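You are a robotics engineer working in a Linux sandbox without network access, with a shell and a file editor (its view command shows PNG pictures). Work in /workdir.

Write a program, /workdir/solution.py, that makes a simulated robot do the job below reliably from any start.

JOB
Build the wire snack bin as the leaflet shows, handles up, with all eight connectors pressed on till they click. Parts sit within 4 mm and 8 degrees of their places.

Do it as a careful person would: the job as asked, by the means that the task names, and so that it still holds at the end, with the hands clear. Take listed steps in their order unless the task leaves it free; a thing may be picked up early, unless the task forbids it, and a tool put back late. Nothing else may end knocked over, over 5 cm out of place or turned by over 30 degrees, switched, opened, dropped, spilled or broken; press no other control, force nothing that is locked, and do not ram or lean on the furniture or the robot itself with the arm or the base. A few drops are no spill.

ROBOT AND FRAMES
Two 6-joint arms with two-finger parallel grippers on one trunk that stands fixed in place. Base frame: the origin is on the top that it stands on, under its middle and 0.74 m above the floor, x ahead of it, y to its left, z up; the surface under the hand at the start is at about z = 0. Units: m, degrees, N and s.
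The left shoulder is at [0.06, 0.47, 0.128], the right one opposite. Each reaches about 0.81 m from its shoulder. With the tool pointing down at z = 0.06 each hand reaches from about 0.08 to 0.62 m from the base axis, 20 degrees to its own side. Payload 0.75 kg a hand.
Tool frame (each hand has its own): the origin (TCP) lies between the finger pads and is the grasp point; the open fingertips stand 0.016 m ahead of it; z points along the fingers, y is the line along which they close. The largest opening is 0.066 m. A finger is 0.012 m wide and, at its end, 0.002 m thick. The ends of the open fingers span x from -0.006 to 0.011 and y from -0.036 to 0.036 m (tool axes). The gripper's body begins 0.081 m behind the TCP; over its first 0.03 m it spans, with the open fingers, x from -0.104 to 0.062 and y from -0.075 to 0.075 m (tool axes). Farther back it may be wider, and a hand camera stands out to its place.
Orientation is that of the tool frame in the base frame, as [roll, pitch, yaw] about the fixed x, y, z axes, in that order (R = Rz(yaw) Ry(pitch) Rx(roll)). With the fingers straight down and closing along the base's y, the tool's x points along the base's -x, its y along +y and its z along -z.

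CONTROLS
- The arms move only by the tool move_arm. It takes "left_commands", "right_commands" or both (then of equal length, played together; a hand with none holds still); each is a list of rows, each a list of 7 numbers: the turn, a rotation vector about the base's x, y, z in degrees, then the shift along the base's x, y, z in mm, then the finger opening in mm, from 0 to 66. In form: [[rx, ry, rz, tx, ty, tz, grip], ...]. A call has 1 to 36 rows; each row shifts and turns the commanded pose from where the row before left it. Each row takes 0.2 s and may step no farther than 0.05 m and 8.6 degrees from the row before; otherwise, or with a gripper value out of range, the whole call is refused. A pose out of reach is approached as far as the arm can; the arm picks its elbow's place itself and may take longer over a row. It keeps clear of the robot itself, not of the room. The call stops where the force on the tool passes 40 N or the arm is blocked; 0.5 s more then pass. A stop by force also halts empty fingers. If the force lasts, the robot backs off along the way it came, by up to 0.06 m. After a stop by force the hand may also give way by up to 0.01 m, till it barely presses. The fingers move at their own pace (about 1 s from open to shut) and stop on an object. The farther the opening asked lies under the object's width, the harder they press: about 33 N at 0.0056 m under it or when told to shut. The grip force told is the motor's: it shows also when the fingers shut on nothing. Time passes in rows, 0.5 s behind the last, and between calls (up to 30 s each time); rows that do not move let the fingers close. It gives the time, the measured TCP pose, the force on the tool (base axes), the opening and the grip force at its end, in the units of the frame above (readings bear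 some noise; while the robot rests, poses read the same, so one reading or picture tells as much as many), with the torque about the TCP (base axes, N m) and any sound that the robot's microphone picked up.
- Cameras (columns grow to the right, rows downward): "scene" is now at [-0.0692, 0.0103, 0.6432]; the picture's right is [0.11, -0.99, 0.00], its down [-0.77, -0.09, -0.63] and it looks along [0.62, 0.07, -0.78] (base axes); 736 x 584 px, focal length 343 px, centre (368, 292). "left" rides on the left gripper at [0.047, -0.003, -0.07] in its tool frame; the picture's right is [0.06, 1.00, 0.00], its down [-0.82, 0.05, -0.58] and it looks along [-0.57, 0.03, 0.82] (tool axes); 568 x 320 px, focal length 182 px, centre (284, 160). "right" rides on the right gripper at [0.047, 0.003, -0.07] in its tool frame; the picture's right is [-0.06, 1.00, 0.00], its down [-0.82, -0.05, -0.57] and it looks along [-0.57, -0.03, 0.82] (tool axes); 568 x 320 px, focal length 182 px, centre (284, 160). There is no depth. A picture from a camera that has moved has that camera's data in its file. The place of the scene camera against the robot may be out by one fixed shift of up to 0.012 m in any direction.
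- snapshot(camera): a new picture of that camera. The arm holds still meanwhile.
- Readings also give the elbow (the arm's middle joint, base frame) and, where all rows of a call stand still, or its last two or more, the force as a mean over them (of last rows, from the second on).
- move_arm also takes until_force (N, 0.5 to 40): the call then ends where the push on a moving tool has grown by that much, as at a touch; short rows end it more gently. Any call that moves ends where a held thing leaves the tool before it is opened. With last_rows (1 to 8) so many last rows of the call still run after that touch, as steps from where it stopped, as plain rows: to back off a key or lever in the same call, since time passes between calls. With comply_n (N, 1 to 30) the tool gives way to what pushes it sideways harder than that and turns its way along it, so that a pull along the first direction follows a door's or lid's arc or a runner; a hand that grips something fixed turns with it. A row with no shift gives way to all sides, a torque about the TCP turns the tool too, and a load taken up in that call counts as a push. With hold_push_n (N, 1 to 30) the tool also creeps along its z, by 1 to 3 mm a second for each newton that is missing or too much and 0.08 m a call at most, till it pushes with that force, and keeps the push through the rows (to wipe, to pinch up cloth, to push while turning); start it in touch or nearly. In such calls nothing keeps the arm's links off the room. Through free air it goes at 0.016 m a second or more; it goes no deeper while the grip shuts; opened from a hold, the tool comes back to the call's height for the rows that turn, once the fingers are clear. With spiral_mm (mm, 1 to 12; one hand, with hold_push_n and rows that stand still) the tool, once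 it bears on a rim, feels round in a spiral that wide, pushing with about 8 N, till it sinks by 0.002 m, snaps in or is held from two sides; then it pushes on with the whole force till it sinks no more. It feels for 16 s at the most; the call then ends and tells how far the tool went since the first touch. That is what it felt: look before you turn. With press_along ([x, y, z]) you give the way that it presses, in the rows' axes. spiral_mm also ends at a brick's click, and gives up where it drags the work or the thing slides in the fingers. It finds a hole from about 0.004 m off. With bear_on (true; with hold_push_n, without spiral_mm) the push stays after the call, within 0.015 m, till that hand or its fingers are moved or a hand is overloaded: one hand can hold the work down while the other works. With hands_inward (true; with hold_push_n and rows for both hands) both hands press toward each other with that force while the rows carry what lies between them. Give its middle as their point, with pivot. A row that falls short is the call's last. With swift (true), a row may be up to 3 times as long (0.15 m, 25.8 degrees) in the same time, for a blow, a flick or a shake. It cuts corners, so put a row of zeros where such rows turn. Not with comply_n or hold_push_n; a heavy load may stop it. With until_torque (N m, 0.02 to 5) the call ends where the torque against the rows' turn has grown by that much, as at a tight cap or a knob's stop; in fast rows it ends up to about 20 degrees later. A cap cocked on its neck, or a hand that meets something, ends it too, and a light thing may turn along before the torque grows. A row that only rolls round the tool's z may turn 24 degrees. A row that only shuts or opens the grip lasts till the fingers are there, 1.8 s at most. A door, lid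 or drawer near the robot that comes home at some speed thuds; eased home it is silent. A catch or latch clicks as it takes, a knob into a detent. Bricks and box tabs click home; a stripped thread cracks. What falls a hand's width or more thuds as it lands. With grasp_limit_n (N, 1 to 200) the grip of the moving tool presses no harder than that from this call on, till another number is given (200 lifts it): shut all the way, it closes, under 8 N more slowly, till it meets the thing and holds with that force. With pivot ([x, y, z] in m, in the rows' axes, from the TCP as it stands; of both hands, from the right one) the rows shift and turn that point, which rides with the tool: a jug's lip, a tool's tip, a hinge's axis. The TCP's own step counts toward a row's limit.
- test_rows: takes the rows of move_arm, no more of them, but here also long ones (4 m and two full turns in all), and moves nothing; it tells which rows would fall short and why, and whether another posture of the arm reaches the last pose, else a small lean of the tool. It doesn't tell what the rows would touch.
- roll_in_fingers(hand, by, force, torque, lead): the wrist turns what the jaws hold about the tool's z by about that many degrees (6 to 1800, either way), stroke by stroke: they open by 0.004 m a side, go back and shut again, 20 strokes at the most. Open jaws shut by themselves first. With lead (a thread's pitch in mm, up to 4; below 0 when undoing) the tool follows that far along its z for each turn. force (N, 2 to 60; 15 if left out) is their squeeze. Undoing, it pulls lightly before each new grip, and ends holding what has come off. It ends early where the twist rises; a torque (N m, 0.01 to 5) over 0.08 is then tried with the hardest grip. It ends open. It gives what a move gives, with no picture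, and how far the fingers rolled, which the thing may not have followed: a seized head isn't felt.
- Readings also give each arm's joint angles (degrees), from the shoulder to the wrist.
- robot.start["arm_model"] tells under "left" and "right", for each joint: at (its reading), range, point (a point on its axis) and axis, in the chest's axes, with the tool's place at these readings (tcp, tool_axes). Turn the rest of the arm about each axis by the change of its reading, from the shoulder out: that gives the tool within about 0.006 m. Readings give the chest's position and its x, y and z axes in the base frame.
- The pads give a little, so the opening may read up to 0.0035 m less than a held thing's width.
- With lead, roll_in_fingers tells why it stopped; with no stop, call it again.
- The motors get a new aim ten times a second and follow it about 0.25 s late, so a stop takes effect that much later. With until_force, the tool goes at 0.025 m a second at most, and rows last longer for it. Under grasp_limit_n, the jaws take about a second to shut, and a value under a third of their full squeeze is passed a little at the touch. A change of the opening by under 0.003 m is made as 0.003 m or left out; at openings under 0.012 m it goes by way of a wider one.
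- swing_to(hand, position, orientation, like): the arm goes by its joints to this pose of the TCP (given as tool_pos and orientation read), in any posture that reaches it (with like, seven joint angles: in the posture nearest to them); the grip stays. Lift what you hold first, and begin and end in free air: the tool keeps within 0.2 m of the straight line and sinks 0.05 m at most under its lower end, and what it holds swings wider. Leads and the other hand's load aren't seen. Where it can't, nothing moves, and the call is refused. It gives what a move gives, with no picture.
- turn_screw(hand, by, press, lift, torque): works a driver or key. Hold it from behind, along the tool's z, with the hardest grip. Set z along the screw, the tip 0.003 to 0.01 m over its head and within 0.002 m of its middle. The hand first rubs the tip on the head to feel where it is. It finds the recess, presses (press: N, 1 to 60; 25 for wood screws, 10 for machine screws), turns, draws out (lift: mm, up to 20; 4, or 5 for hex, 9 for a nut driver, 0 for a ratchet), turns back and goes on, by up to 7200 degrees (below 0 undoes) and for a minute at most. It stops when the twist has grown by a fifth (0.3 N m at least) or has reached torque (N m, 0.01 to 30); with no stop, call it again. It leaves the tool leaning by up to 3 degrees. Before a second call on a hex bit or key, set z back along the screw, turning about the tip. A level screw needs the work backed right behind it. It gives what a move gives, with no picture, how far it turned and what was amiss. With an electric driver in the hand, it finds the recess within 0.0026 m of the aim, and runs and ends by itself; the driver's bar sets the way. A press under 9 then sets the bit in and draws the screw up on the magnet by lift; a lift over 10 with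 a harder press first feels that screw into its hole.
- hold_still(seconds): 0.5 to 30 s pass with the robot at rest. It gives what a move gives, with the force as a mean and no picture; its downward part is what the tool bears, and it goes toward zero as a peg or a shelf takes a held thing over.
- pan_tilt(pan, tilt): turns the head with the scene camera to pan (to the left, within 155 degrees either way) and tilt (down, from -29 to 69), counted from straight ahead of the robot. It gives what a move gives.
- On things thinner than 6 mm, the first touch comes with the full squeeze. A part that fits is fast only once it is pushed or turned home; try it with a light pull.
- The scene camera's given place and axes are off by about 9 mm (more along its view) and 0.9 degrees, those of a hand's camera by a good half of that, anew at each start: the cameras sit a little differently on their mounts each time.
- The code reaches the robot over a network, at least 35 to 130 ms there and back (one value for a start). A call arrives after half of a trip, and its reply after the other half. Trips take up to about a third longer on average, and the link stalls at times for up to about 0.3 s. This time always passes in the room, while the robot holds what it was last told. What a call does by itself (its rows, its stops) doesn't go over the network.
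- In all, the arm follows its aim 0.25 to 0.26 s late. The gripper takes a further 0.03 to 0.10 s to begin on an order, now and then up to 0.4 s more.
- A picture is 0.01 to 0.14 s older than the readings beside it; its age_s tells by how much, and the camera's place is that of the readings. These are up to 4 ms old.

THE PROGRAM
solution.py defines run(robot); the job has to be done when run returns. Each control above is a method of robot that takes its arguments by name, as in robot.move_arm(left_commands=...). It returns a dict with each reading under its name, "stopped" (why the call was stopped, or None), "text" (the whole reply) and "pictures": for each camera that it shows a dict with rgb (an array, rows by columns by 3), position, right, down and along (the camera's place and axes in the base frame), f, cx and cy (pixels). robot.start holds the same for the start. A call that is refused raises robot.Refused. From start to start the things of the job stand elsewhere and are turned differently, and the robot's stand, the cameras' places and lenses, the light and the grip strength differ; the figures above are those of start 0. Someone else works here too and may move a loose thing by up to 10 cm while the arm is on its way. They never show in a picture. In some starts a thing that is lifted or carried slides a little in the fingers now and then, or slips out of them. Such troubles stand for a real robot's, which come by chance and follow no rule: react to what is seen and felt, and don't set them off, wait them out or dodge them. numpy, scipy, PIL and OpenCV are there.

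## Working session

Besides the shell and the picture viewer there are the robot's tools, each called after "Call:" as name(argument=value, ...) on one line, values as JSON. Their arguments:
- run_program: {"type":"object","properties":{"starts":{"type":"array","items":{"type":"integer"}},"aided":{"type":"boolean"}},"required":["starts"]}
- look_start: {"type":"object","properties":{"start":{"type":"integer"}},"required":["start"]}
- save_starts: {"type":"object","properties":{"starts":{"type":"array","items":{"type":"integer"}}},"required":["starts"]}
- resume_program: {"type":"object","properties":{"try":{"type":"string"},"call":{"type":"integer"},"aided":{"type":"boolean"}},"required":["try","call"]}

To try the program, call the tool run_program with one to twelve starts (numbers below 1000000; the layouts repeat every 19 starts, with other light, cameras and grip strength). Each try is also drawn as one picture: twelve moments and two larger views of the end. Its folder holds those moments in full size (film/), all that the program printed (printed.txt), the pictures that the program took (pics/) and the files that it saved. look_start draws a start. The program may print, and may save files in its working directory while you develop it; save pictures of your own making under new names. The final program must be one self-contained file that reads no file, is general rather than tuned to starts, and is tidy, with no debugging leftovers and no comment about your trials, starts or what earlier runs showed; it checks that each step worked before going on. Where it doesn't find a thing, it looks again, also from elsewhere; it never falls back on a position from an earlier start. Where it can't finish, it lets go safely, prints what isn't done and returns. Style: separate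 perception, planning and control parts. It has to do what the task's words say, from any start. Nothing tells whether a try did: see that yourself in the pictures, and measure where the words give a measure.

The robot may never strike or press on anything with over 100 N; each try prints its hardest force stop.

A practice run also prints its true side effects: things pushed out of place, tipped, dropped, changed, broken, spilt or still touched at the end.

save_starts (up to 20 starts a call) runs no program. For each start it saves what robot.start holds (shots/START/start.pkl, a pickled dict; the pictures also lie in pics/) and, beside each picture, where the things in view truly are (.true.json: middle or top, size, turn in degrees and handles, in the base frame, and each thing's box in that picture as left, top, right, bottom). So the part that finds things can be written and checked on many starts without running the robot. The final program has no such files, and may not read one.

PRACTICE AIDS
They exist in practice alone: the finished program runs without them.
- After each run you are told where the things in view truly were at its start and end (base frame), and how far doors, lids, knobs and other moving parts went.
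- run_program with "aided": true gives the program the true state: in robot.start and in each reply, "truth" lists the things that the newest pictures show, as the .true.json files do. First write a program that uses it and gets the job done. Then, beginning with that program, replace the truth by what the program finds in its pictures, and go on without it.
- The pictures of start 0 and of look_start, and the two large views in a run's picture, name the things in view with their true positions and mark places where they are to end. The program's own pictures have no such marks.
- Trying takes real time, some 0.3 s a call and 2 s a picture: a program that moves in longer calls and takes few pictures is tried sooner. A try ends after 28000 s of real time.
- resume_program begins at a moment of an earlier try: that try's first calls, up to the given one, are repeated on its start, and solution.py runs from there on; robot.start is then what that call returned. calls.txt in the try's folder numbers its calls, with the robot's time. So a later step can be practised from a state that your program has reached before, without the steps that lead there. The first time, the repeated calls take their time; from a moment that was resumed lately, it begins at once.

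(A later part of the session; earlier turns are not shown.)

Call:
run_program(starts=[50,51,52,53,54,55,56,57,59,61], aided=true)

```text
start 50: the program ran to its end; ended at 767 s after 494 calls; force stops 0; side effects: none; picture: runs/016_start50/film.png
truly, at the start (base frame, m): wire floor panel middle [0.531, 0.077, 0.008], turned -104.0 degrees; long wire panel middle [0.548, -0.297, 0.073], turned -179.0 degrees; short wire panel middle [0.547, -0.25, 0.062], turned -179.0 degrees; long wire panel middle [0.546, -0.201, 0.073], turned -179.0 degrees; short wire panel middle [0.545, -0.154, 0.062], turned -179.0 degrees; foot connector middle [0.611, 0.358, 0.022], turned 57.0 degrees; top connector middle [0.438, 0.355, 0.019], turned 28.0 degrees; foot connector middle [0.61, 0.425, 0.022], turned 90.0 degrees; top connector middle [0.54, 0.459, 0.019], turned 24.0 degrees; foot connector middle [0.54, 0.388, 0.022], turned -119.0 degrees; top connector middle [0.333, 0.427, 0.015], turned 100.0 degrees; foot connector middle [0.322, 0.359, 0.018], turned 130.0 degrees; top connector middle [0.448, 0.442, 0.019], turned -38.0 degrees; wire bin leaflet middle [0.203, 0.075, 0.133], turned 92.0 degrees; connector tray middle [0.51, 0.385, 0.006], turned 90.0 degrees; panel tray middle [0.546, -0.228, 0.011], turned 91.0 degrees
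truly, at the end (base frame, m): wire floor panel middle [0.408, 0.144, 0.008], turned -87.0 degrees; long wire panel middle [0.483, 0.149, 0.089], turned -87.0 degrees; short wire panel middle [0.402, 0.254, 0.078], turned 4.0 degrees; long wire panel middle [0.334, 0.14, 0.089], turned -87.0 degrees; short wire panel middle [0.415, 0.035, 0.078], turned 4.0 degrees; foot connector middle [0.477, 0.259, 0.024], turned -86.0 degrees; top connector middle [0.489, 0.04, 0.127], turned 93.0 degrees; foot connector middle [0.34, 0.03, 0.024], turned 93.0 degrees; top connector middle [0.34, 0.03, 0.127], turned 93.0 degrees; foot connector middle [0.49, 0.039, 0.024], turned -178.0 degrees; top connector middle [0.327, 0.249, 0.127], turned -86.0 degrees; foot connector middle [0.327, 0.25, 0.024], turned 93.0 degrees; top connector middle [0.477, 0.259, 0.127], turned 3.0 degrees; connector tray middle [0.51, 0.385, 0.006], turned 90.0 degrees; panel tray middle [0.546, -0.228, 0.011], turned 91.0 degrees
The bin is built.
calls 494 pics 89 wall 1014 cpu 38

start 51: the program ran to its end; ended at 821 s after 516 calls; force stops 0; side effects: none; picture: runs/016_start51/film.png
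truly, at the start (base frame, m): wire floor panel middle [0.495, 0.082, 0.008], turned -153.0 degrees; long wire panel middle [0.519, -0.283, 0.073], turned -173.0 degrees; short wire panel middle [0.514, -0.236, 0.062], turned -173.0 degrees; long wire panel middle [0.508, -0.188, 0.073], turned -173.0 degrees; short wire panel middle [0.502, -0.14, 0.062], turned -173.0 degrees; foot connector middle [0.623, 0.412, 0.022], turned 64.0 degrees; top connector middle [0.336, 0.4, 0.015], turned -85.0 degrees; foot connector middle [0.502, 0.386, 0.022], turned 54.0 degrees; top connector middle [0.495, 0.458, 0.019], turned 94.0 degrees; foot connector middle [0.567, 0.383, 0.022], turned 94.0 degrees; top connector middle [0.421, 0.444, 0.019], turned -7.0 degrees; foot connector middle [0.32, 0.469, 0.018], turned 37.0 degrees; top connector middle [0.574, 0.487, 0.019], turned -144.0 degrees; wire bin leaflet middle [0.179, 0.003, 0.133], turned 95.0 degrees; panel tray middle [0.511, -0.214, 0.011], turned 97.0 degrees; connector tray middle [0.531, 0.421, 0.006], turned 94.0 degrees
truly, at the end (base frame, m): wire floor panel middle [0.416, 0.182, 0.008], turned -172.0 degrees; long wire panel middle [0.405, 0.256, 0.089], turned -172.0 degrees; short wire panel middle [0.306, 0.167, 0.078], turned -82.0 degrees; long wire panel middle [0.425, 0.107, 0.089], turned 8.0 degrees; short wire panel middle [0.524, 0.197, 0.078], turned -82.0 degrees; foot connector middle [0.317, 0.093, 0.024], turned -174.0 degrees; top connector middle [0.514, 0.271, 0.127], turned -82.0 degrees; foot connector middle [0.535, 0.123, 0.024], turned 98.0 degrees; top connector middle [0.316, 0.092, 0.127], turned -172.0 degrees; foot connector middle [0.297, 0.242, 0.024], turned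 -82.0 degrees; top connector middle [0.534, 0.122, 0.127], turned 98.0 degrees; foot connector middle [0.515, 0.271, 0.024], turned 6.0 degrees; top connector middle [0.296, 0.241, 0.127], turned -83.0 degrees; connector tray middle [0.531, 0.421, 0.006], turned 94.0 degrees; panel tray middle [0.511, -0.214, 0.011], turned 97.0 degrees
The bin is built.
calls 516 pics 92 wall 1228 cpu 38

start 52: the program ran to its end; ended at 885 s after 556 calls; force stops 0; side effects: none; picture: runs/016_start52/film.png
truly, at the start (base frame, m): wire floor panel middle [0.48, 0.111, 0.008], turned 76.0 degrees; long wire panel middle [0.442, -0.294, 0.073], turned 158.0 degrees; short wire panel middle [0.46, -0.25, 0.062], turned 158.0 degrees; long wire panel middle [0.478, -0.205, 0.073], turned 158.0 degrees; short wire panel middle [0.496, -0.161, 0.062], turned 158.0 degrees; foot connector middle [0.61, 0.345, 0.022], turned 90.0 degrees; top connector middle [0.476, 0.345, 0.019], turned 90.0 degrees; foot connector middle [0.599, 0.414, 0.022], turned -148.0 degrees; top connector middle [0.451, 0.431, 0.019], turned -27.0 degrees; foot connector middle [0.543, 0.345, 0.022], turned 90.0 degrees; top connector middle [0.409, 0.345, 0.019], turned 90.0 degrees; foot connector middle [0.534, 0.467, 0.022], turned 20.0 degrees; top connector middle [0.335, 0.405, 0.015], turned 18.0 degrees; wire bin leaflet middle [0.181, 0.075, 0.133], turned 92.0 degrees; connector tray middle [0.51, 0.385, 0.006], turned 90.0 degrees; panel tray middle [0.468, -0.23, 0.011], turned 68.0 degrees
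truly, at the end (base frame, m): wire floor panel middle [0.416, 0.164, 0.008], turned 3.0 degrees; long wire panel middle [0.413, 0.239, 0.089], turned -177.0 degrees; short wire panel middle [0.526, 0.17, 0.078], turned -87.0 degrees; long wire panel middle [0.42, 0.089, 0.089], turned 3.0 degrees; short wire panel middle [0.306, 0.159, 0.078], turned -87.0 degrees; foot connector middle [0.303, 0.234, 0.024], turned 2.0 degrees; top connector middle [0.53, 0.094, 0.127], turned -177.0 degrees; foot connector middle [0.53, 0.094, 0.024], turned 92.0 degrees; top connector middle [0.31, 0.084, 0.127], turned 2.0 degrees; foot connector middle [0.31, 0.084, 0.024], turned 3.0 degrees; top connector middle [0.303, 0.233, 0.127], turned -178.0 degrees; foot connector middle [0.523, 0.244, 0.024], turned -88.0 degrees; top connector middle [0.523, 0.244, 0.127], turned -176.0 degrees; connector tray middle [0.51, 0.385, 0.006], turned 90.0 degrees; panel tray middle [0.468, -0.23, 0.011], turned 68.0 degrees
The bin is built.
calls 556 pics 102 wall 1242 cpu 44

start 53: the program ran to its end; ended at 862 s after 526 calls; force stops 0; side effects: none; picture: runs/016_start53/film.png
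truly, at the start (base frame, m): wire floor panel middle [0.489, 0.092, 0.008], turned 124.0 degrees; long wire panel middle [0.473, -0.289, 0.073], turned 166.0 degrees; short wire panel middle [0.484, -0.243, 0.062], turned 166.0 degrees; long wire panel middle [0.496, -0.196, 0.073], turned 166.0 degrees; short wire panel middle [0.508, -0.15, 0.062], turned 166.0 degrees; foot connector middle [0.61, 0.345, 0.022], turned 90.0 degrees; top connector middle [0.476, 0.345, 0.019], turned 90.0 degrees; foot connector middle [0.618, 0.462, 0.022], turned 154.0 degrees; top connector middle [0.485, 0.442, 0.019], turned -15.0 degrees; foot connector middle [0.543, 0.345, 0.022], turned 90.0 degrees; top connector middle [0.35, 0.381, 0.015], turned 94.0 degrees; foot connector middle [0.543, 0.425, 0.022], turned 90.0 degrees; top connector middle [0.421, 0.404, 0.019], turned 114.0 degrees; wire bin leaflet middle [0.183, 0.14, 0.133], turned 83.0 degrees; connector tray middle [0.51, 0.385, 0.006], turned 90.0 degrees; panel tray middle [0.489, -0.222, 0.011], turned 76.0 degrees
truly, at the end (base frame, m): wire floor panel middle [0.437, 0.108, 0.008], turned -108.0 degrees; long wire panel middle [0.366, 0.131, 0.089], turned 72.0 degrees; short wire panel middle [0.402, 0.004, 0.078], turned -18.0 degrees; long wire panel middle [0.509, 0.086, 0.089], turned 72.0 degrees; short wire panel middle [0.471, 0.213, 0.078], turned -18.0 degrees; foot connector middle [0.4, 0.236, 0.024], turned 162.0 degrees; top connector middle [0.475, -0.019, 0.127], turned 164.0 degrees; foot connector middle [0.542, 0.19, 0.024], turned 162.0 degrees; top connector middle [0.332, 0.027, 0.127], turned -109.0 degrees; foot connector middle [0.474, -0.02, 0.024], turned -19.0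 degrees; top connector middle [0.4, 0.236, 0.127], turned 73.0 degrees; foot connector middle [0.332, 0.027, 0.024], turned 73.0 degrees; top connector middle [0.542, 0.19, 0.127], turned -17.0 degrees; connector tray middle [0.51, 0.385, 0.006], turned 90.0 degrees; panel tray middle [0.49, -0.222, 0.011], turned 76.0 degrees; wire bin leaflet middle [0.183, 0.14, 0.133], turned 83.0 degrees
The bin is built.
calls 526 pics 95 wall 1194 cpu 47

start 54: the program ran to its end; ended at 784 s after 472 calls; force stops 0; side effects: none; picture: runs/016_start54/film.png
truly, at the start (base frame, m): wire floor panel middle [0.485, 0.128, 0.008], turned -158.0 degrees; long wire panel middle [0.473, -0.25, 0.073], turned 175.0 degrees; short wire panel middle [0.477, -0.203, 0.062], turned 175.0 degrees; long wire panel middle [0.482, -0.155, 0.073], turned 175.0 degrees; short wire panel middle [0.486, -0.107, 0.062], turned 175.0 degrees; foot connector middle [0.496, 0.397, 0.022], turned 76.0 degrees; top connector middle [0.324, 0.383, 0.015], turned 144.0 degrees; foot connector middle [0.622, 0.463, 0.022], turned 89.0 degrees; top connector middle [0.326, 0.464, 0.015], turned 5.0 degrees; foot connector middle [0.553, 0.385, 0.022], turned 89.0 degrees; top connector middle [0.419, 0.388, 0.019], turned 89.0 degrees; foot connector middle [0.624, 0.384, 0.022], turned 84.0 degrees; top connector middle [0.454, 0.494, 0.019], turned 45.0 degrees; wire bin leaflet middle [0.18, 0.097, 0.133], turned 86.0 degrees; connector tray middle [0.521, 0.426, 0.006], turned 89.0 degrees; panel tray middle [0.479, -0.181, 0.011], turned 85.0 degrees
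truly, at the end (base frame, m): wire floor panel middle [0.445, 0.205, 0.008], turned -179.0 degrees; long wire panel middle [0.444, 0.281, 0.089], turned 1.0 degrees; short wire panel middle [0.335, 0.205, 0.078], turned 91.0 degrees; long wire panel middle [0.446, 0.131, 0.089], turned 1.0 degrees; short wire panel middle [0.555, 0.208, 0.078], turned -89.0 degrees; foot connector middle [0.556, 0.132, 0.024], turned 90.0 degrees; top connector middle [0.554, 0.283, 0.127], turned -177.0 degrees; foot connector middle [0.554, 0.282, 0.024], turned -1.0 degrees; top connector middle [0.334, 0.279, 0.127], turned -89.0 degrees; foot connector middle [0.334, 0.279, 0.024], turned -90.0 degrees; top connector middle [0.556, 0.133, 0.127], turned -179.0 degrees; foot connector middle [0.336, 0.129, 0.024], turned -89.0 degrees; top connector middle [0.336, 0.129, 0.127], turned 2.0 degrees; connector tray middle [0.521, 0.426, 0.006], turned 89.0 degrees; panel tray middle [0.479, -0.181, 0.011], turned 85.0 degrees
The bin is built.
calls 472 pics 86 wall 1025 cpu 37

start 55: the program ran to its end; ended at 812 s after 518 calls; force stops 0; side effects: none; picture: runs/016_start55/film.png
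truly, at the start (base frame, m): wire floor panel middle [0.489, 0.073, 0.008], turned 65.0 degrees; long wire panel middle [0.51, -0.298, 0.073], turned 170.0 degrees; short wire panel middle [0.518, -0.251, 0.062], turned 170.0 degrees; long wire panel middle [0.527, -0.203, 0.073], turned 170.0 degrees; short wire panel middle [0.535, -0.156, 0.062], turned 170.0 degrees; foot connector middle [0.617, 0.38, 0.022], turned 89.0 degrees; top connector middle [0.483, 0.383, 0.019], turned 89.0 degrees; foot connector middle [0.632, 0.478, 0.022], turned 145.0 degrees; top connector middle [0.493, 0.499, 0.019], turned 8.0 degrees; foot connector middle [0.55, 0.381, 0.022], turned 89.0 degrees; top connector middle [0.34, 0.44, 0.015], turned 146.0 degrees; foot connector middle [0.552, 0.461, 0.022], turned 89.0 degrees; top connector middle [0.414, 0.422, 0.019], turned 93.0 degrees; wire bin leaflet middle [0.195, 0.023, 0.133], turned 85.0 degrees; connector tray middle [0.518, 0.422, 0.006], turned 89.0 degrees; panel tray middle [0.522, -0.229, 0.011], turned 80.0 degrees
truly, at the end (base frame, m): wire floor panel middle [0.412, 0.17, 0.008], turned 86.0 degrees; long wire panel middle [0.338, 0.175, 0.089], turned -94.0 degrees; short wire panel middle [0.419, 0.28, 0.078], turned -4.0 degrees; long wire panel middle [0.487, 0.166, 0.089], turned -94.0 degrees; short wire panel middle [0.405, 0.061, 0.078], turned -4.0 degrees; foot connector middle [0.33, 0.065, 0.024], turned -93.0 degrees; top connector middle [0.479, 0.056, 0.127], turned 177.0 degrees; foot connector middle [0.494, 0.275, 0.024], turned -4.0 degrees; top connector middle [0.495, 0.276, 0.127], turned -3.0 degrees; foot connector middle [0.345, 0.285, 0.024], turned 87.0 degrees;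 top connector middle [0.345, 0.285, 0.127], turned 87.0 degrees; foot connector middle [0.48, 0.056, 0.024], turned -4.0 degrees; top connector middle [0.33, 0.065, 0.127], turned 177.0 degrees; connector tray middle [0.518, 0.422, 0.006], turned 89.0 degrees; panel tray middle [0.522, -0.229, 0.011], turned 80.0 degrees
The bin is built.
calls 518 pics 96 wall 1028 cpu 41

start 56: the program ran to its end; ended at 935 s after 587 calls; force stops 0; side effects: none; picture: runs/016_start56/film.png
truly, at the start (base frame, m): wire floor panel middle [0.523, 0.146, 0.008], turned 9.0 degrees; long wire panel middle [0.509, -0.26, 0.073], turned -167.0 degrees; short wire panel middle [0.499, -0.214, 0.062], turned -167.0 degrees; long wire panel middle [0.488, -0.167, 0.073], turned -167.0 degrees; short wire panel middle [0.478, -0.12, 0.062], turned -167.0 degrees; foot connector middle [0.61, 0.345, 0.022], turned 90.0 degrees; top connector middle [0.408, 0.354, 0.019], turned 88.0 degrees; foot connector middle [0.61, 0.425, 0.022], turned 90.0 degrees; top connector middle [0.341, 0.349, 0.015], turned 150.0 degrees; foot connector middle [0.486, 0.34, 0.022], turned -162.0 degrees; top connector middle [0.403, 0.45, 0.019], turned -19.0 degrees; foot connector middle [0.547, 0.4, 0.022], turned -24.0 degrees; top connector middle [0.33, 0.422, 0.015], turned -45.0 degrees; wire bin leaflet middle [0.178, 0.118, 0.133], turned 85.0 degrees; connector tray middle [0.51, 0.385, 0.006], turned 90.0 degrees; panel tray middle [0.494, -0.193, 0.011], turned 103.0 degrees
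truly, at the end (base frame, m): wire floor panel middle [0.433, 0.178, 0.008], turned 4.0 degrees; long wire panel middle [0.429, 0.252, 0.089], turned 4.0 degrees; short wire panel middle [0.324, 0.171, 0.078], turned 94.0 degrees; long wire panel middle [0.438, 0.103, 0.089], turned 4.0 degrees; short wire panel middle [0.543, 0.185, 0.078], turned -86.0 degrees; foot connector middle [0.319, 0.246, 0.024], turned -88.0 degrees; top connector middle [0.329, 0.096, 0.127], turned -177.0 degrees; foot connector middle [0.328, 0.096, 0.024], turned 1.0 degrees; top connector middle [0.319, 0.245, 0.127], turned -86.0 degrees; foot connector middle [0.548, 0.11, 0.024], turned -178.0 degrees; top connector middle [0.548, 0.11, 0.127], turned 2.0 degrees; foot connector middle [0.538, 0.26, 0.024], turned 3.0 degrees; top connector middle [0.538, 0.259, 0.127], turned 94.0 degrees; connector tray middle [0.51, 0.385, 0.006], turned 90.0 degrees; panel tray middle [0.493, -0.186, 0.011], turned 104.0 degrees
Setback: out of the left arm's reach
Setback: out of the left arm's reach
The bin is built.
calls 587 pics 107 wall 1338 cpu 47

start 57: the program ran to its end; ended at 1026 s after 645 calls; force stops 0; side effects: none; picture: runs/016_start57/film.png
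truly, at the start (base frame, m): wire floor panel middle [0.518, 0.068, 0.008], turned -168.0 degrees; long wire panel middle [0.519, -0.265, 0.073], turned 173.0 degrees; short wire panel middle [0.525, -0.217, 0.062], turned 173.0 degrees; long wire panel middle [0.53, -0.169, 0.073], turned 173.0 degrees; short wire panel middle [0.536, -0.122, 0.062], turned 173.0 degrees; foot connector middle [0.619, 0.372, 0.022], turned 92.0 degrees; top connector middle [0.324, 0.387, 0.015], turned -87.0 degrees; foot connector middle [0.615, 0.452, 0.022], turned 92.0 degrees; top connector middle [0.485, 0.43, 0.019], turned 70.0 degrees; foot connector middle [0.474, 0.362, 0.022], turned -59.0 degrees; top connector middle [0.334, 0.455, 0.015], turned 159.0 degrees; foot connector middle [0.546, 0.404, 0.022], turned 14.0 degrees; top connector middle [0.481, 0.473, 0.019], turned -105.0 degrees; wire bin leaflet middle [0.187, 0.121, 0.133], turned 94.0 degrees; connector tray middle [0.517, 0.408, 0.006], turned 92.0 degrees; panel tray middle [0.527, -0.196, 0.011], turned 83.0 degrees
truly, at the end (base frame, m): wire floor panel middle [0.421, 0.179, 0.008], turned -178.0 degrees; long wire panel middle [0.42, 0.255, 0.089], turned 2.0 degrees; short wire panel middle [0.311, 0.177, 0.078], turned 92.0 degrees; long wire panel middle [0.423, 0.105, 0.089], turned 2.0 degrees; short wire panel middle [0.531, 0.182, 0.078], turned -88.0 degrees; foot connector middle [0.533, 0.108, 0.024], turned 91.0 degrees; top connector middle [0.31, 0.251, 0.127], turned -178.0 degrees; foot connector middle [0.309, 0.251, 0.024], turned -87.0 degrees; top connector middle [0.533, 0.108, 0.127], turned -89.0 degrees; foot connector middle [0.313, 0.101, 0.024], turned -179.0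 degrees; top connector middle [0.53, 0.257, 0.127], turned 92.0 degrees; foot connector middle [0.529, 0.257, 0.024], turned 2.0 degrees; top connector middle [0.313, 0.102, 0.127], turned 1.0 degrees; connector tray middle [0.517, 0.408, 0.006], turned 92.0 degrees; panel tray middle [0.527, -0.196, 0.011], turned 83.0 degrees
Setback: out of the left arm's reach
Setback: out of the left arm's reach
Setback: out of the left arm's reach
The bin is built.
calls 645 pics 121 wall 1403 cpu 54

start 59: the program ran to its end; ended at 881 s after 570 calls; force stops 0; side effects: none; picture: runs/016_start59/film.png
truly, at the start (base frame, m): wire floor panel middle [0.483, 0.066, 0.008], turned 174.0 degrees; long wire panel middle [0.476, -0.3, 0.073], turned 161.0 degrees; short wire panel middle [0.491, -0.255, 0.062], turned 161.0 degrees; long wire panel middle [0.506, -0.209, 0.073], turned 161.0 degrees; short wire panel middle [0.521, -0.164, 0.062], turned 161.0 degrees; foot connector middle [0.602, 0.451, 0.022], turned -53.0 degrees; top connector middle [0.485, 0.367, 0.019], turned 135.0 degrees; foot connector middle [0.56, 0.357, 0.022], turned -2.0 degrees; top connector middle [0.49, 0.467, 0.019], turned -84.0 degrees; foot connector middle [0.329, 0.371, 0.018], turned -67.0 degrees; top connector middle [0.409, 0.345, 0.019], turned 90.0 degrees; foot connector middle [0.543, 0.425, 0.022], turned 90.0 degrees; top connector middle [0.324, 0.443, 0.015], turned 53.0 degrees; panel tray middle [0.498, -0.234, 0.011], turned 71.0 degrees; connector tray middle [0.51, 0.385, 0.006], turned 90.0 degrees; wire bin leaflet middle [0.194, 0.048, 0.133], turned 91.0 degrees
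truly, at the end (base frame, m): wire floor panel middle [0.402, 0.134, 0.008], turned 95.0 degrees; long wire panel middle [0.477, 0.142, 0.089], turned -85.0 degrees; short wire panel middle [0.413, 0.025, 0.078], turned 6.0 degrees; long wire panel middle [0.326, 0.127, 0.089], turned -85.0 degrees; short wire panel middle [0.393, 0.244, 0.078], turned -175.0 degrees; foot connector middle [0.317, 0.236, 0.024], turned 96.0 degrees; top connector middle [0.487, 0.032, 0.127], turned -175.0 degrees; foot connector middle [0.487, 0.032, 0.024], turned 4.0 degrees; top connector middle [0.314, 0.237, 0.127], turned 96.0 degrees; foot connector middle [0.467, 0.25, 0.024], turned 4.0 degrees; top connector middle [0.335, 0.018, 0.127], turned -176.0 degrees; foot connector middle [0.338, 0.017, 0.024], turned -86.0 degrees; top connector middle [0.466, 0.251, 0.127], turned 6.0 degrees; connector tray middle [0.51, 0.385, 0.006], turned 90.0 degrees; panel tray middle [0.498, -0.234, 0.011], turned 71.0 degrees
Setback: the long panel slipped out
The bin is built.
calls 570 pics 108 wall 1245 cpu 48

start 61: the program ran to its end; ended at 848 s after 564 calls; force stops 0; side effects: none; picture: runs/016_start61/film.png
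truly, at the start (base frame, m): wire floor panel middle [0.55, 0.001, 0.008], turned -106.0 degrees; long wire panel middle [0.561, -0.368, 0.073], turned -173.0 degrees; short wire panel middle [0.555, -0.321, 0.062], turned -173.0 degrees; long wire panel middle [0.55, -0.273, 0.073], turned -173.0 degrees; short wire panel middle [0.544, -0.226, 0.062], turned -173.0 degrees; foot connector middle [0.597, 0.302, 0.022], turned -99.0 degrees; top connector middle [0.377, 0.344, 0.015], turned 92.0 degrees; foot connector middle [0.672, 0.363, 0.022], turned 38.0 degrees; top connector middle [0.528, 0.368, 0.019], turned 76.0 degrees; foot connector middle [0.531, 0.268, 0.022], turned -178.0 degrees; top connector middle [0.471, 0.251, 0.019], turned 90.0 degrees; foot connector middle [0.616, 0.368, 0.022], turned -179.0 degrees; top connector middle [0.46, 0.359, 0.019], turned 81.0 degrees; connector tray middle [0.572, 0.292, 0.006], turned 90.0 degrees; wire bin leaflet middle [0.258, -0.069, 0.133], turned 92.0 degrees; panel tray middle [0.553, -0.3, 0.011], turned 97.0 degrees
truly, at the end (base frame, m): wire floor panel middle [0.485, 0.036, 0.008], turned -97.0 degrees; long wire panel middle [0.562, 0.026, 0.089], turned -97.0 degrees; short wire panel middle [0.499, 0.145, 0.078], turned -7.0 degrees; long wire panel middle [0.408, 0.046, 0.089], turned -97.0 degrees; short wire panel middle [0.471, -0.073, 0.078], turned -7.0 degrees; foot connector middle [0.425, 0.154, 0.024], turned -98.0 degrees; top connector middle [0.393, -0.063, 0.127], turned 173.0 degrees; foot connector middle [0.545, -0.083, 0.024], turned -7.0 degrees; top connector middle [0.55, -0.083, 0.127], turned 173.0 degrees; foot connector middle [0.573, 0.135, 0.024], turned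 173.0 degrees; top connector middle [0.578, 0.135, 0.127], turned 173.0 degrees; foot connector middle [0.397, -0.064, 0.024], turned 82.0 degrees; top connector middle [0.421, 0.155, 0.127], turned 171.0 degrees; panel tray middle [0.553, -0.3, 0.011], turned 97.0 degrees; connector tray middle [0.572, 0.292, 0.006], turned 90.0 degrees
The bin is built.
calls 564 pics 103 wall 1270 cpu 45
```

```bash
cd /workdir && cp -r src src_bak_016 && wc -l src/* && ls runs | tail -12
```

```text
## 23:10 Dec 30
Rewrote 70_job.py (build/next_seat/bring_in/clear_hands/put_back, run()). Tight layouts: bin is turned by a wall (plan_drag/drag_grip). dev/expd.py = plain run with trace (checkpoint at each next_seat). Old src in src_bak_010.
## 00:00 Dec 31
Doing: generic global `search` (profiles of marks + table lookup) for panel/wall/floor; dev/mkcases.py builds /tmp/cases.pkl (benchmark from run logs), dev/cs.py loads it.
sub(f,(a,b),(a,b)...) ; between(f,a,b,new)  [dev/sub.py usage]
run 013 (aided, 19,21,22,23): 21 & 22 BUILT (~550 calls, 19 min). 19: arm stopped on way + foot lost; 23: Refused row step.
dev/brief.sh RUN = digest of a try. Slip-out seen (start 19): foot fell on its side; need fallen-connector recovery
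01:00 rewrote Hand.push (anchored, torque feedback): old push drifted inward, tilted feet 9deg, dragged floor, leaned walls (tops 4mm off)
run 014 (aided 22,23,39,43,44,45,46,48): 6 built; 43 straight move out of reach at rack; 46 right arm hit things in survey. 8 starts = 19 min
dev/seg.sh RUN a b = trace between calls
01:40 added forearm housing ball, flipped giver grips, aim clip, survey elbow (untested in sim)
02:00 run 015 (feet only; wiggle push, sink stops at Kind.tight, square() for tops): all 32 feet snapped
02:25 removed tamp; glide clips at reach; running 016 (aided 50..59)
    13 src/00_head.py
   122 src/10_geometry.py
   147 src/20_arm.py
    85 src/25_parts.py
   220 src/30_vision.py
    48 src/32_fingers.py
    45 src/33_plan.py
    52 src/34_floor.py
    98 src/36_connectors.py
    64 src/37_panels.py
    71 src/40_calibration.py
   152 src/45_eyes.py
   444 src/50_planning.py
   158 src/60_control.py
   458 src/70_job.py
  2177 total
015_start46
015_start48
016_start50
016_start51
016_start52
016_start53
016_start54
016_start55
016_start56
016_start57
016_start59
016_start61
```

```bash
cd /workdir && cat src/70_job.py
```

```text
# ---------------------------------------------------------------------------
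# The job
# ---------------------------------------------------------------------------

# How much a turn (rad) and a shift (m) about and along x, y and z matter when a hand closes in.
FINE_WEIGHTS = np.array([0.07, 0.07, 0.05, 1, 1, 0.4])
PANEL_WEIGHTS = np.array([0.08, 0.08, 0.1, 1, 1, 0.4])
AWKWARD = 3.6  # a seat that costs more than this is brought nearer first
SETBACKS = 10


class Builder:
    """The left hand fits every part; the right hand passes it the panels and watches."""

    def __init__(self, robot):
        self.robot, self.room = robot, Room()
        self.left, self.right = Hand(robot, "left"), Hand(robot, "right")
        self.eyes = Eyes(robot, (self.left, self.right), self.room)
        self.relay = None  # of the panel that is on its way
        self.sited = False  # whether the floor panel lies where the arm works best
        self.doubts = []

    # -- getting about

    def other(self, hand):
        return self.right if hand is self.left else self.left

    def other_balls(self, hand):
        other = self.other(hand)
        return arm_balls(other.arm, other.q, other.balls)

    def obstacles(self, hand):
        return Obstacles(self.room.blocks(), self.other_balls(hand))

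    def travel(self, hand, q, margin=0.025):
        def way():
            return (route(hand.arm, hand.q, q, hand.balls, self.obstacles(hand), margin)
                    or route(hand.arm, hand.q, q, hand.balls, self.obstacles(hand), margin / 2))

        vias = way()
        if not vias and q is not PARKED and not self.other(hand).load:
            self.park(self.other(hand))
            vias = way()
        if not vias:
            raise Trouble("no free way for the %s arm" % hand.side)
        if not hand.follow([q for via in vias for q in (via, via)]):
            raise Trouble("the %s arm was stopped on its way" % hand.side)

    def reach(self, hand, T):
        q, room = hand.arm.joints(T)
        if room < 0:
            raise OutOfReach("out of the %s arm's reach" % hand.side)
        self.travel(hand, q)

    def park(self, hand):
        if abs(hand.q - PARKED).max() > 5 * DEG:
            self.travel(hand, PARKED)

    def settle(self, hand, target, point, drops, weights=FINE_WEIGHTS):
        """Comes down on a pose through these heights over it, as downward steps end most exactly."""
        for drop in drops:
            hand.nudge(shift(z=drop) @ target, point + drop * UP, weights)

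    # -- looking around

    def survey(self):
        for hand in self.left, self.right:
            steps = np.arange(0, 60, 2) * DEG
            lifts = hand.q - np.outer(steps, [0, 1, 0, 0, 0, 0])
            lifts[:, 2] += np.minimum(steps, max(60 * DEG - hand.q[2], 0))
            high = lifts[np.argmax(hand.arm.tool(lifts)[:, 2, 3] > 0.33)]
            hand.follow([high, high, np.r_[0, high[1:]], PARKED])
        self.look_over_table()
        for hand in self.right, self.left:
            self.calibrate(hand)
            self.park(hand)
        self.take_stock()

    def take_stock(self):
        self.look_over_table()
        if any(not kind.slots for kind, _ in self.room.bare_seats()):
            self.find_panels()
            self.park(self.right)
        self.find_connectors()

    def look_over_table(self):
        for head in None, (0, 52), (15, 45), (-15, 45):
            if head:
                self.robot.pan_tilt(pan=head[0], tilt=head[1])
            view = self.eyes.snap("scene")
            found = self.eyes.sight_floor(view, rough=self.room.floor is None) or bool(self.room.built)
            if self.eyes.sight_fixtures(view) and found:
                return
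        raise Trouble("the floor panel, the trays or the leaflet are not to be seen")

    def look(self, hand, target, wish, taken):
        """A picture of the target from a posture unlike those taken before."""
        if not hand.load:
            hand.opening = WIDEST
        q = fresh_view(hand.arm, target, wish, hand.balls, self.obstacles(hand), taken)
        if q is None:
            raise Trouble("no place to look from")
        taken.append(q)
        self.travel(hand, q, 0.04)
        return self.eyes.snap(hand.side)

    def calibrate(self, hand):
        taken, good = [], 0
        for _ in range(12):
            wish = Wish((0.2, 0.26, 0.32), (38, 90), (0, -70 * DEG, 70 * DEG) if good > 1 else (0,))
            view = self.look(hand, self.room.floor[:3, 3], wish, taken)
            self.eyes.sight_fingers(view)
            good += self.eyes.sight_floor(view, rough=good < 3)
            if good == 6:
                return
        if good < 4:
            raise Trouble("the %s camera does not make out the floor panel" % hand.side)

    def find_floor(self, *hands):
        wish = Wish((0.2, 0.26, 0.32), (40, 90))
        for hand in hands:
            taken = []
            for _ in range(4):
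                if self.eyes.sight_floor(self.look(hand, self.room.floor[:3, 3], wish, taken)):
                    return
        raise Trouble("the floor panel is not to be seen")

    def find_connectors(self):
        room, views, taken, wish = self.room, [], [], Wish((0.22, 0.28), (40, 62))
        for x, y in (0.03, 0), (-0.14, 0), (-0.05, 0), (-0.1, -0.1), (-0.1, 0.1), (0.05, 0):
            views.append(self.look(self.left, room.tray[:3, 3] + [x, y, 0], wish, taken))
            if len(views) > 2:
                self.eyes.sight_connectors(views)
                if not room.missing(FOOT) + room.missing(TOP):
                    return

    def find_panels(self):
        room, views, taken, wish = self.room, [], [], Wish((0.2, 0.26), (25, 70))
        room.rack_known = False
        for _ in range(5):
            views.append(self.look(self.right, room.rack[:3, 3] + 0.07 * UP, wish, taken))
            if len(views) > 1:
                self.eyes.sight_panels(views)
                if not room.missing(LONG) + room.missing(SHORT):
                    break
        room.rack_known = True

    def watch(self, kind, seat, taken):
        """A picture of a seat from the right hand."""
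        wish = Wish((0.2, 0.25, 0.3, 0.36), (28, 60), face=None if kind.slots else seat[:3, 1])
        return self.look(self.right, np.r_[seat[:2, 3], 0.02 if kind is FOOT else 0.075], wish, taken)

    def view_bin(self, *views):
        """These pictures, between one from the head and one from the left hand; all locate the bin."""
        views = [self.eyes.snap("scene"), *views, self.eyes.snap("left")]
        if not any([self.eyes.sight_floor(view) for view in views]):
            self.find_floor(self.right)
        return [self.eyes.posed(view) for view in views]

    # -- taking up and putting down

    def take(self, hand, part, grip):
        """From its waiting pose the hand moves in on a part and shuts."""
        target = part.pose @ grip
        if not (hand.glide(target @ shift(z=-0.025))
                and hand.glide(shift(z=0.005) @ target, until_force=15)):
            raise Trouble("the %s hand met something on its way in" % hand.side)
        self.settle(hand, target, target[:3, 3], (0.002, 0))
        hand.tare()
        hand.grip(0)
        hand.load = Part(part.kind, centred(part.kind, inv(hand.tool) @ part.pose),
                         part.pose if part.home is None else part.home)
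        if not hand.holds:
            raise Trouble("the grip missed the %s" % part.kind.name)

    def lift(self, hand, height):
        hand.glide(shift(z=height) @ hand.tool)
        if not hand.holds:
            raise Trouble("the %s slipped out" % hand.load.kind.name)

    def let_go(self, hand):
        """Opens the hand and draws it back; gives the part as it was left, and the grip it had."""
        load, hand.load = hand.load, None
        part = Part(load.kind, hand.tool @ load.pose, load.home)
        hand.grip(load.kind.opening)
        hand.glide(hand.tool @ load.kind.backed)
        return part, inv(load.pose)

    def lower(self, hand, seat, entry):
        """Lowers the held part, first toward `entry`, till it bears; gives its height over the seat."""
        kind, grip = hand.load.kind, inv(hand.load.pose)
        goal, weights = entry, FINE_WEIGHTS if kind.slots else PANEL_WEIGHTS
        if not hand.glide(shift(z=kind.engaged + 0.011) @ goal @ grip):
            raise OutOfReach("the %s hand cannot lower the %s" % (hand.side, kind.name))
        self.settle(hand, goal @ grip, goal[:3, 3], kind.engaged + np.array([0.008, 0.004]), weights)
        hand.tare()
        waits = 4
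        for _ in range(24):
            height = (hand.tool @ inv(grip))[2, 3] - seat[2, 3]
            if hand.borne > (7 if height > 0.004 else 3.5) or height < kind.tight:
                break
            goal = entry if height > kind.engaged - 0.007 else seat
            wait = (waits > 0 and height > kind.engaged - 0.002
                    and norm((weights * hand.miss(goal @ grip, goal[:3, 3]))[:5]) > 0.0015)
            waits -= wait
            self.settle(hand, goal @ grip, goal[:3, 3], [height - (0.0005 if wait else 0.004)], weights)
        return height

    def put_back(self, hand):
        """Returns the held part to where it was taken from."""
        if hand is self.left and not hand.load.kind.slots:
            self.hand_over(hand)
            hand = self.right
        home = hand.load.home
        spin = easiest_turn(hand.arm, hand.load, home, Obstacles(self.room.fixtures()[:1]))
        if spin is None:
            raise Trouble("the %s cannot be put back" % hand.load.kind.name)
        self.reach(hand, shift(z=0.05) @ home @ spin @ inv(hand.load.pose))
        self.lower(hand, home @ spin, home @ spin)
        hand.relax()
        part, _ = self.let_go(hand)
        self.room.loose.append(Part(part.kind, part.pose))

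    # -- fetching

    def fetch_connector(self, kind, seat):
        hand, room = self.left, self.room
        for _ in range(4):
            parts = [part for part in room.loose if part.kind is kind]
            if not parts:
                raise Trouble("no %s is to be seen" % kind.name)
            plan = plan_connector(hand.arm, parts, seat, room, self.other_balls(hand))
            if not plan:
                raise OutOfReach("no grip suits the %s" % kind.name)
            part, grip = plan
            planned, hand.opening = part.pose, kind.opening
            self.reach(hand, planned @ grip @ kind.backed)
            if not self.eyes.sight_connector(self.eyes.snap(hand.side), part):
                self.find_connectors()
            elif near(planned, part.pose, 5, 4):
                self.take(hand, part, grip)
                room.loose.remove(part)
                return self.lift(hand, 0.05)
        raise Trouble("no %s can be gripped" % kind.name)

    def fetch_panel(self, kind, seat):
        """The right hand draws a panel out of the rack and passes it to the left."""
        hand, room = self.right, self.room
        self.park(self.left)
        parts = [part for part in room.loose if part.kind is kind]
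        if not parts:
            raise Trouble("no %s is to be seen" % kind.name)
        self.relay = plan_panel(hand.arm, self.left.arm, parts, seat, room)
        if not self.relay:
            raise OutOfReach("no grips suit the %s" % kind.name)
        part, grip, hand.opening = self.relay.part, self.relay.grips[hand.side], kind.opening
        self.reach(hand, part.pose @ grip @ kind.backed)
        if not self.eyes.sight_panel([self.eyes.snap(hand.side), self.eyes.snap("scene")], part):
            raise Trouble("the %s is no longer in its place" % kind.name)
        self.take(hand, part, grip)
        room.loose.remove(part)
        self.lift(hand, 0.04)
        self.hand_over(hand)

    def hand_over(self, giver):
        taker, load = self.other(giver), giver.load
        self.reach(giver, self.relay.station @ inv(load.pose))
        self.eyes.sight_held_panel([self.eyes.snap("scene")], giver)
        panel, grip = Part(load.kind, giver.tool @ load.pose, load.home), self.relay.grips[taker.side]
        taker.opening = load.kind.opening
        self.reach(taker, panel.pose @ grip @ load.kind.backed)
        self.take(taker, panel, grip)
        self.let_go(giver)
        self.park(giver)

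    # -- fitting

    def line_up(self, index, taken):
        """Holds the part over its seat and measures both; gives the seat and the entry to it."""
        hand, room, eyes, kind = self.left, self.room, self.eyes, self.left.load.kind
        seat = seat_of(kind, index)
        for _ in range(3):
            floor, held = room.floor, hand.load.pose
            spin = easiest_turn(hand.arm, hand.load, floor @ seat, Obstacles(room.blocks()))
            if spin is None:
                raise OutOfReach("the hand cannot bring the %s to its seat" % kind.name)
            self.reach(hand, floor @ seat @ hover_of(kind) @ spin @ inv(held))
            views = self.view_bin() if kind is FOOT else self.view_bin(self.watch(kind, floor @ seat, taken))
            if kind.slots:
                eyes.sight_held_connector(views[-1])
            elif not eyes.sight_held_panel(views, hand):
                continue
            if near(floor, room.floor, 3, 6) and near(held, hand.load.pose, 8, 10):
                break
        for wall in room.walls_at(index) if kind is TOP else ():
            eyes.sight_wall(views, wall)
        entry = top_entry(room, index) if kind is TOP else seat
        return room.floor @ seat @ spin, room.floor @ entry @ spin

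    def bring_in(self, index):
        """Lowers the held part till it has caught in its seat, and gives that seat."""
        hand, kind, taken = self.left, self.left.load.kind, []
        for _ in range(4):
            seat, entry = self.line_up(index, taken)
            hand.clicked, self.room.touched = False, True
            height = self.lower(hand, seat, entry)
            if height < kind.caught and hand.holds:
                return seat
            hand.relax()
            self.lift(hand, kind.engaged + 0.014 - height)
        raise Trouble("the %s does not go into its seat" % kind.name)

    def square(self, seat):
        """Moves the top connector in the hand right over its stud, which stands its wall upright."""
        hand, grip = self.left, inv(self.left.load.pose)
        for _ in range(3):
            top = hand.tool @ hand.load.pose
            if norm((top - seat)[:2, 3]) < 0.001:
                break
            goal = pose(top[:3, :3], np.r_[seat[:2, 3], top[2, 3] - 0.0005])
            hand.nudge(goal @ grip, goal[:3, 3], FINE_WEIGHTS)

    def fit_connector(self, kind, corner):
        hand, room = self.left, self.room
        self.fetch_connector(kind, room.floor @ seat_of(kind, corner))
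        seat = self.bring_in(corner)
        for grips_left in 2, 1, 0:
            hand.push(seat[:3, 3])
            if hand.clicked and kind is TOP:
                self.square(seat)
            part, grip = self.let_go(hand)
            if hand.clicked or not grips_left:
                break
            part.pose = levelled(part.pose, seat[2, 3] + 0.003)
            self.take(hand, part, grip)
        if not hand.clicked:
            self.doubts.append("a %s did not click" % kind.name)
        room.built[kind, corner] = Part(kind, seat_of(kind, corner))

    def check_wall(self, kind, index):
        """Measures a wall that was just let go of."""
        wall, taken = Part(kind, seat_of(kind, index)), [self.right.q]
        view = self.eyes.snap("right")
        for _ in range(3):
            if self.eyes.sight_wall(self.view_bin(view), wall):
                return wall
            view = self.watch(kind, self.room.floor @ wall.pose, taken)
        raise Trouble("the %s does not stand in the feet" % kind.name)

    def fit_panel(self, kind, index):
        hand, room = self.left, self.room
        self.fetch_panel(kind, room.floor @ seat_of(kind, index))
        for _ in range(3):
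            seat = self.bring_in(index)
            hand.relax()
            part, grip = self.let_go(hand)
            spin = inv(room.floor @ seat_of(kind, index)) @ seat
            wall = self.check_wall(kind, index)
            if stands_in_feet(wall):
                room.built[kind, index] = wall
                if abs(wall.pose[2, 1]) > 2 * DEG:
                    self.straighten(kind, index, spin @ grip)
                return
            part.pose = room.floor @ wall.pose @ spin
            self.take(hand, part, grip)
            self.lift(hand, 0.04)
        raise Trouble("the %s does not go into both feet" % kind.name)

    def straighten(self, kind, index, grip):
        """Pinches a leaning wall where it would be if it stood upright."""
        hand, wall = self.left, self.room.built[kind, index]
        wall.pose = seat_of(kind, index)
        self.take(hand, Part(kind, self.room.floor @ wall.pose), grip)
        hand.load.home = None
        self.let_go(hand)

    def drag_floor(self):
        """Slides the bin, by a fitted part, to where the left hand works better; says whether it did."""
        hand, room = self.left, self.room
        plan = plan_drag(hand.arm, room, self.other_balls(hand))
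        if not plan:
            return False
        part, grip, way = plan
        hand.opening = part.kind.opening
        self.reach(hand, room.floor @ part.pose @ grip @ part.kind.backed)
        self.eyes.sight_floor(self.eyes.snap(hand.side))
        if near(way[0], room.floor, 3, 8):
            self.take(hand, Part(part.kind, room.floor @ part.pose), grip)
            hand.load.home, room.touched = None, True
            grip = inv(room.floor) @ hand.tool
            for leg in np.array_split(way[1:], 4):
                hand.follow(hand.arm.joints(shift(z=0.001) @ leg @ grip, hand.q)[0])
            room.floor = levelled(hand.tool @ inv(grip))
            self.let_go(hand)
            self.view_bin()
        return True

    def next_seat(self):
        """The easiest seat of the step that is due, after bringing the bin within reach."""
        room = self.room
        seats = [seat for seat in room.bare_seats() if seat[0] is room.bare_seats()[0][0]]
        for drags_left in 3, 2, 1, 0:
            self.park(self.right)
            costs = fitting_costs(self.left.arm, room.floor[None], room, seats)[:, 0]
            if not room.built or not drags_left or self.sited and costs.min() < AWKWARD:
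                break
            moved = self.drag_floor()
            self.sited = not moved or bool(room.fitted(LONG))
            if not moved:
                break
        return seats[costs.argmin()]

    # -- the whole

    def clear_hands(self):
        """Leaves both hands empty and parked, whatever they were in the middle of."""
        for hand in self.left, self.right:
            load = hand.load
            if load and (not hand.holds or load.home is None or self.other(hand).load):
                self.let_go(hand)
            elif self.obstacles(hand).clearance(*arm_balls(hand.arm, hand.q, hand.balls)) < 0.02:
                hand.glide(shift(z=0.04) @ hand.tool if load else hand.tool @ shift(z=-0.04))
        for hand in self.left, self.right:
            if hand.load:
                self.put_back(hand)
        for hand in self.left, self.right:
            self.park(hand)

    def build(self):
        setbacks, upset = 0, False
        while self.room.bare_seats():
            try:
                if upset:
                    self.clear_hands()
                    self.take_stock()
                    self.find_floor(self.left, self.right)
                    upset = False
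                kind, index = self.next_seat()
                (self.fit_connector if kind.slots else self.fit_panel)(kind, index)
            except Trouble as trouble:
                print("Setback:", trouble)
                setbacks, upset = setbacks + 1, True
                self.sited &= not isinstance(trouble, OutOfReach)
                if setbacks == SETBACKS:
                    return


def run(robot):
    builder = Builder(robot)
    try:
        builder.survey()
        builder.build()
        builder.clear_hands()
    except Trouble as trouble:
        print("Stopped:", trouble)
    undone = ["a %s is not fitted" % kind.name for kind, _ in builder.room.bare_seats()]
    print("Not done: " + "; ".join(undone + builder.doubts) if undone or builder.doubts
          else "The bin is built.")
```

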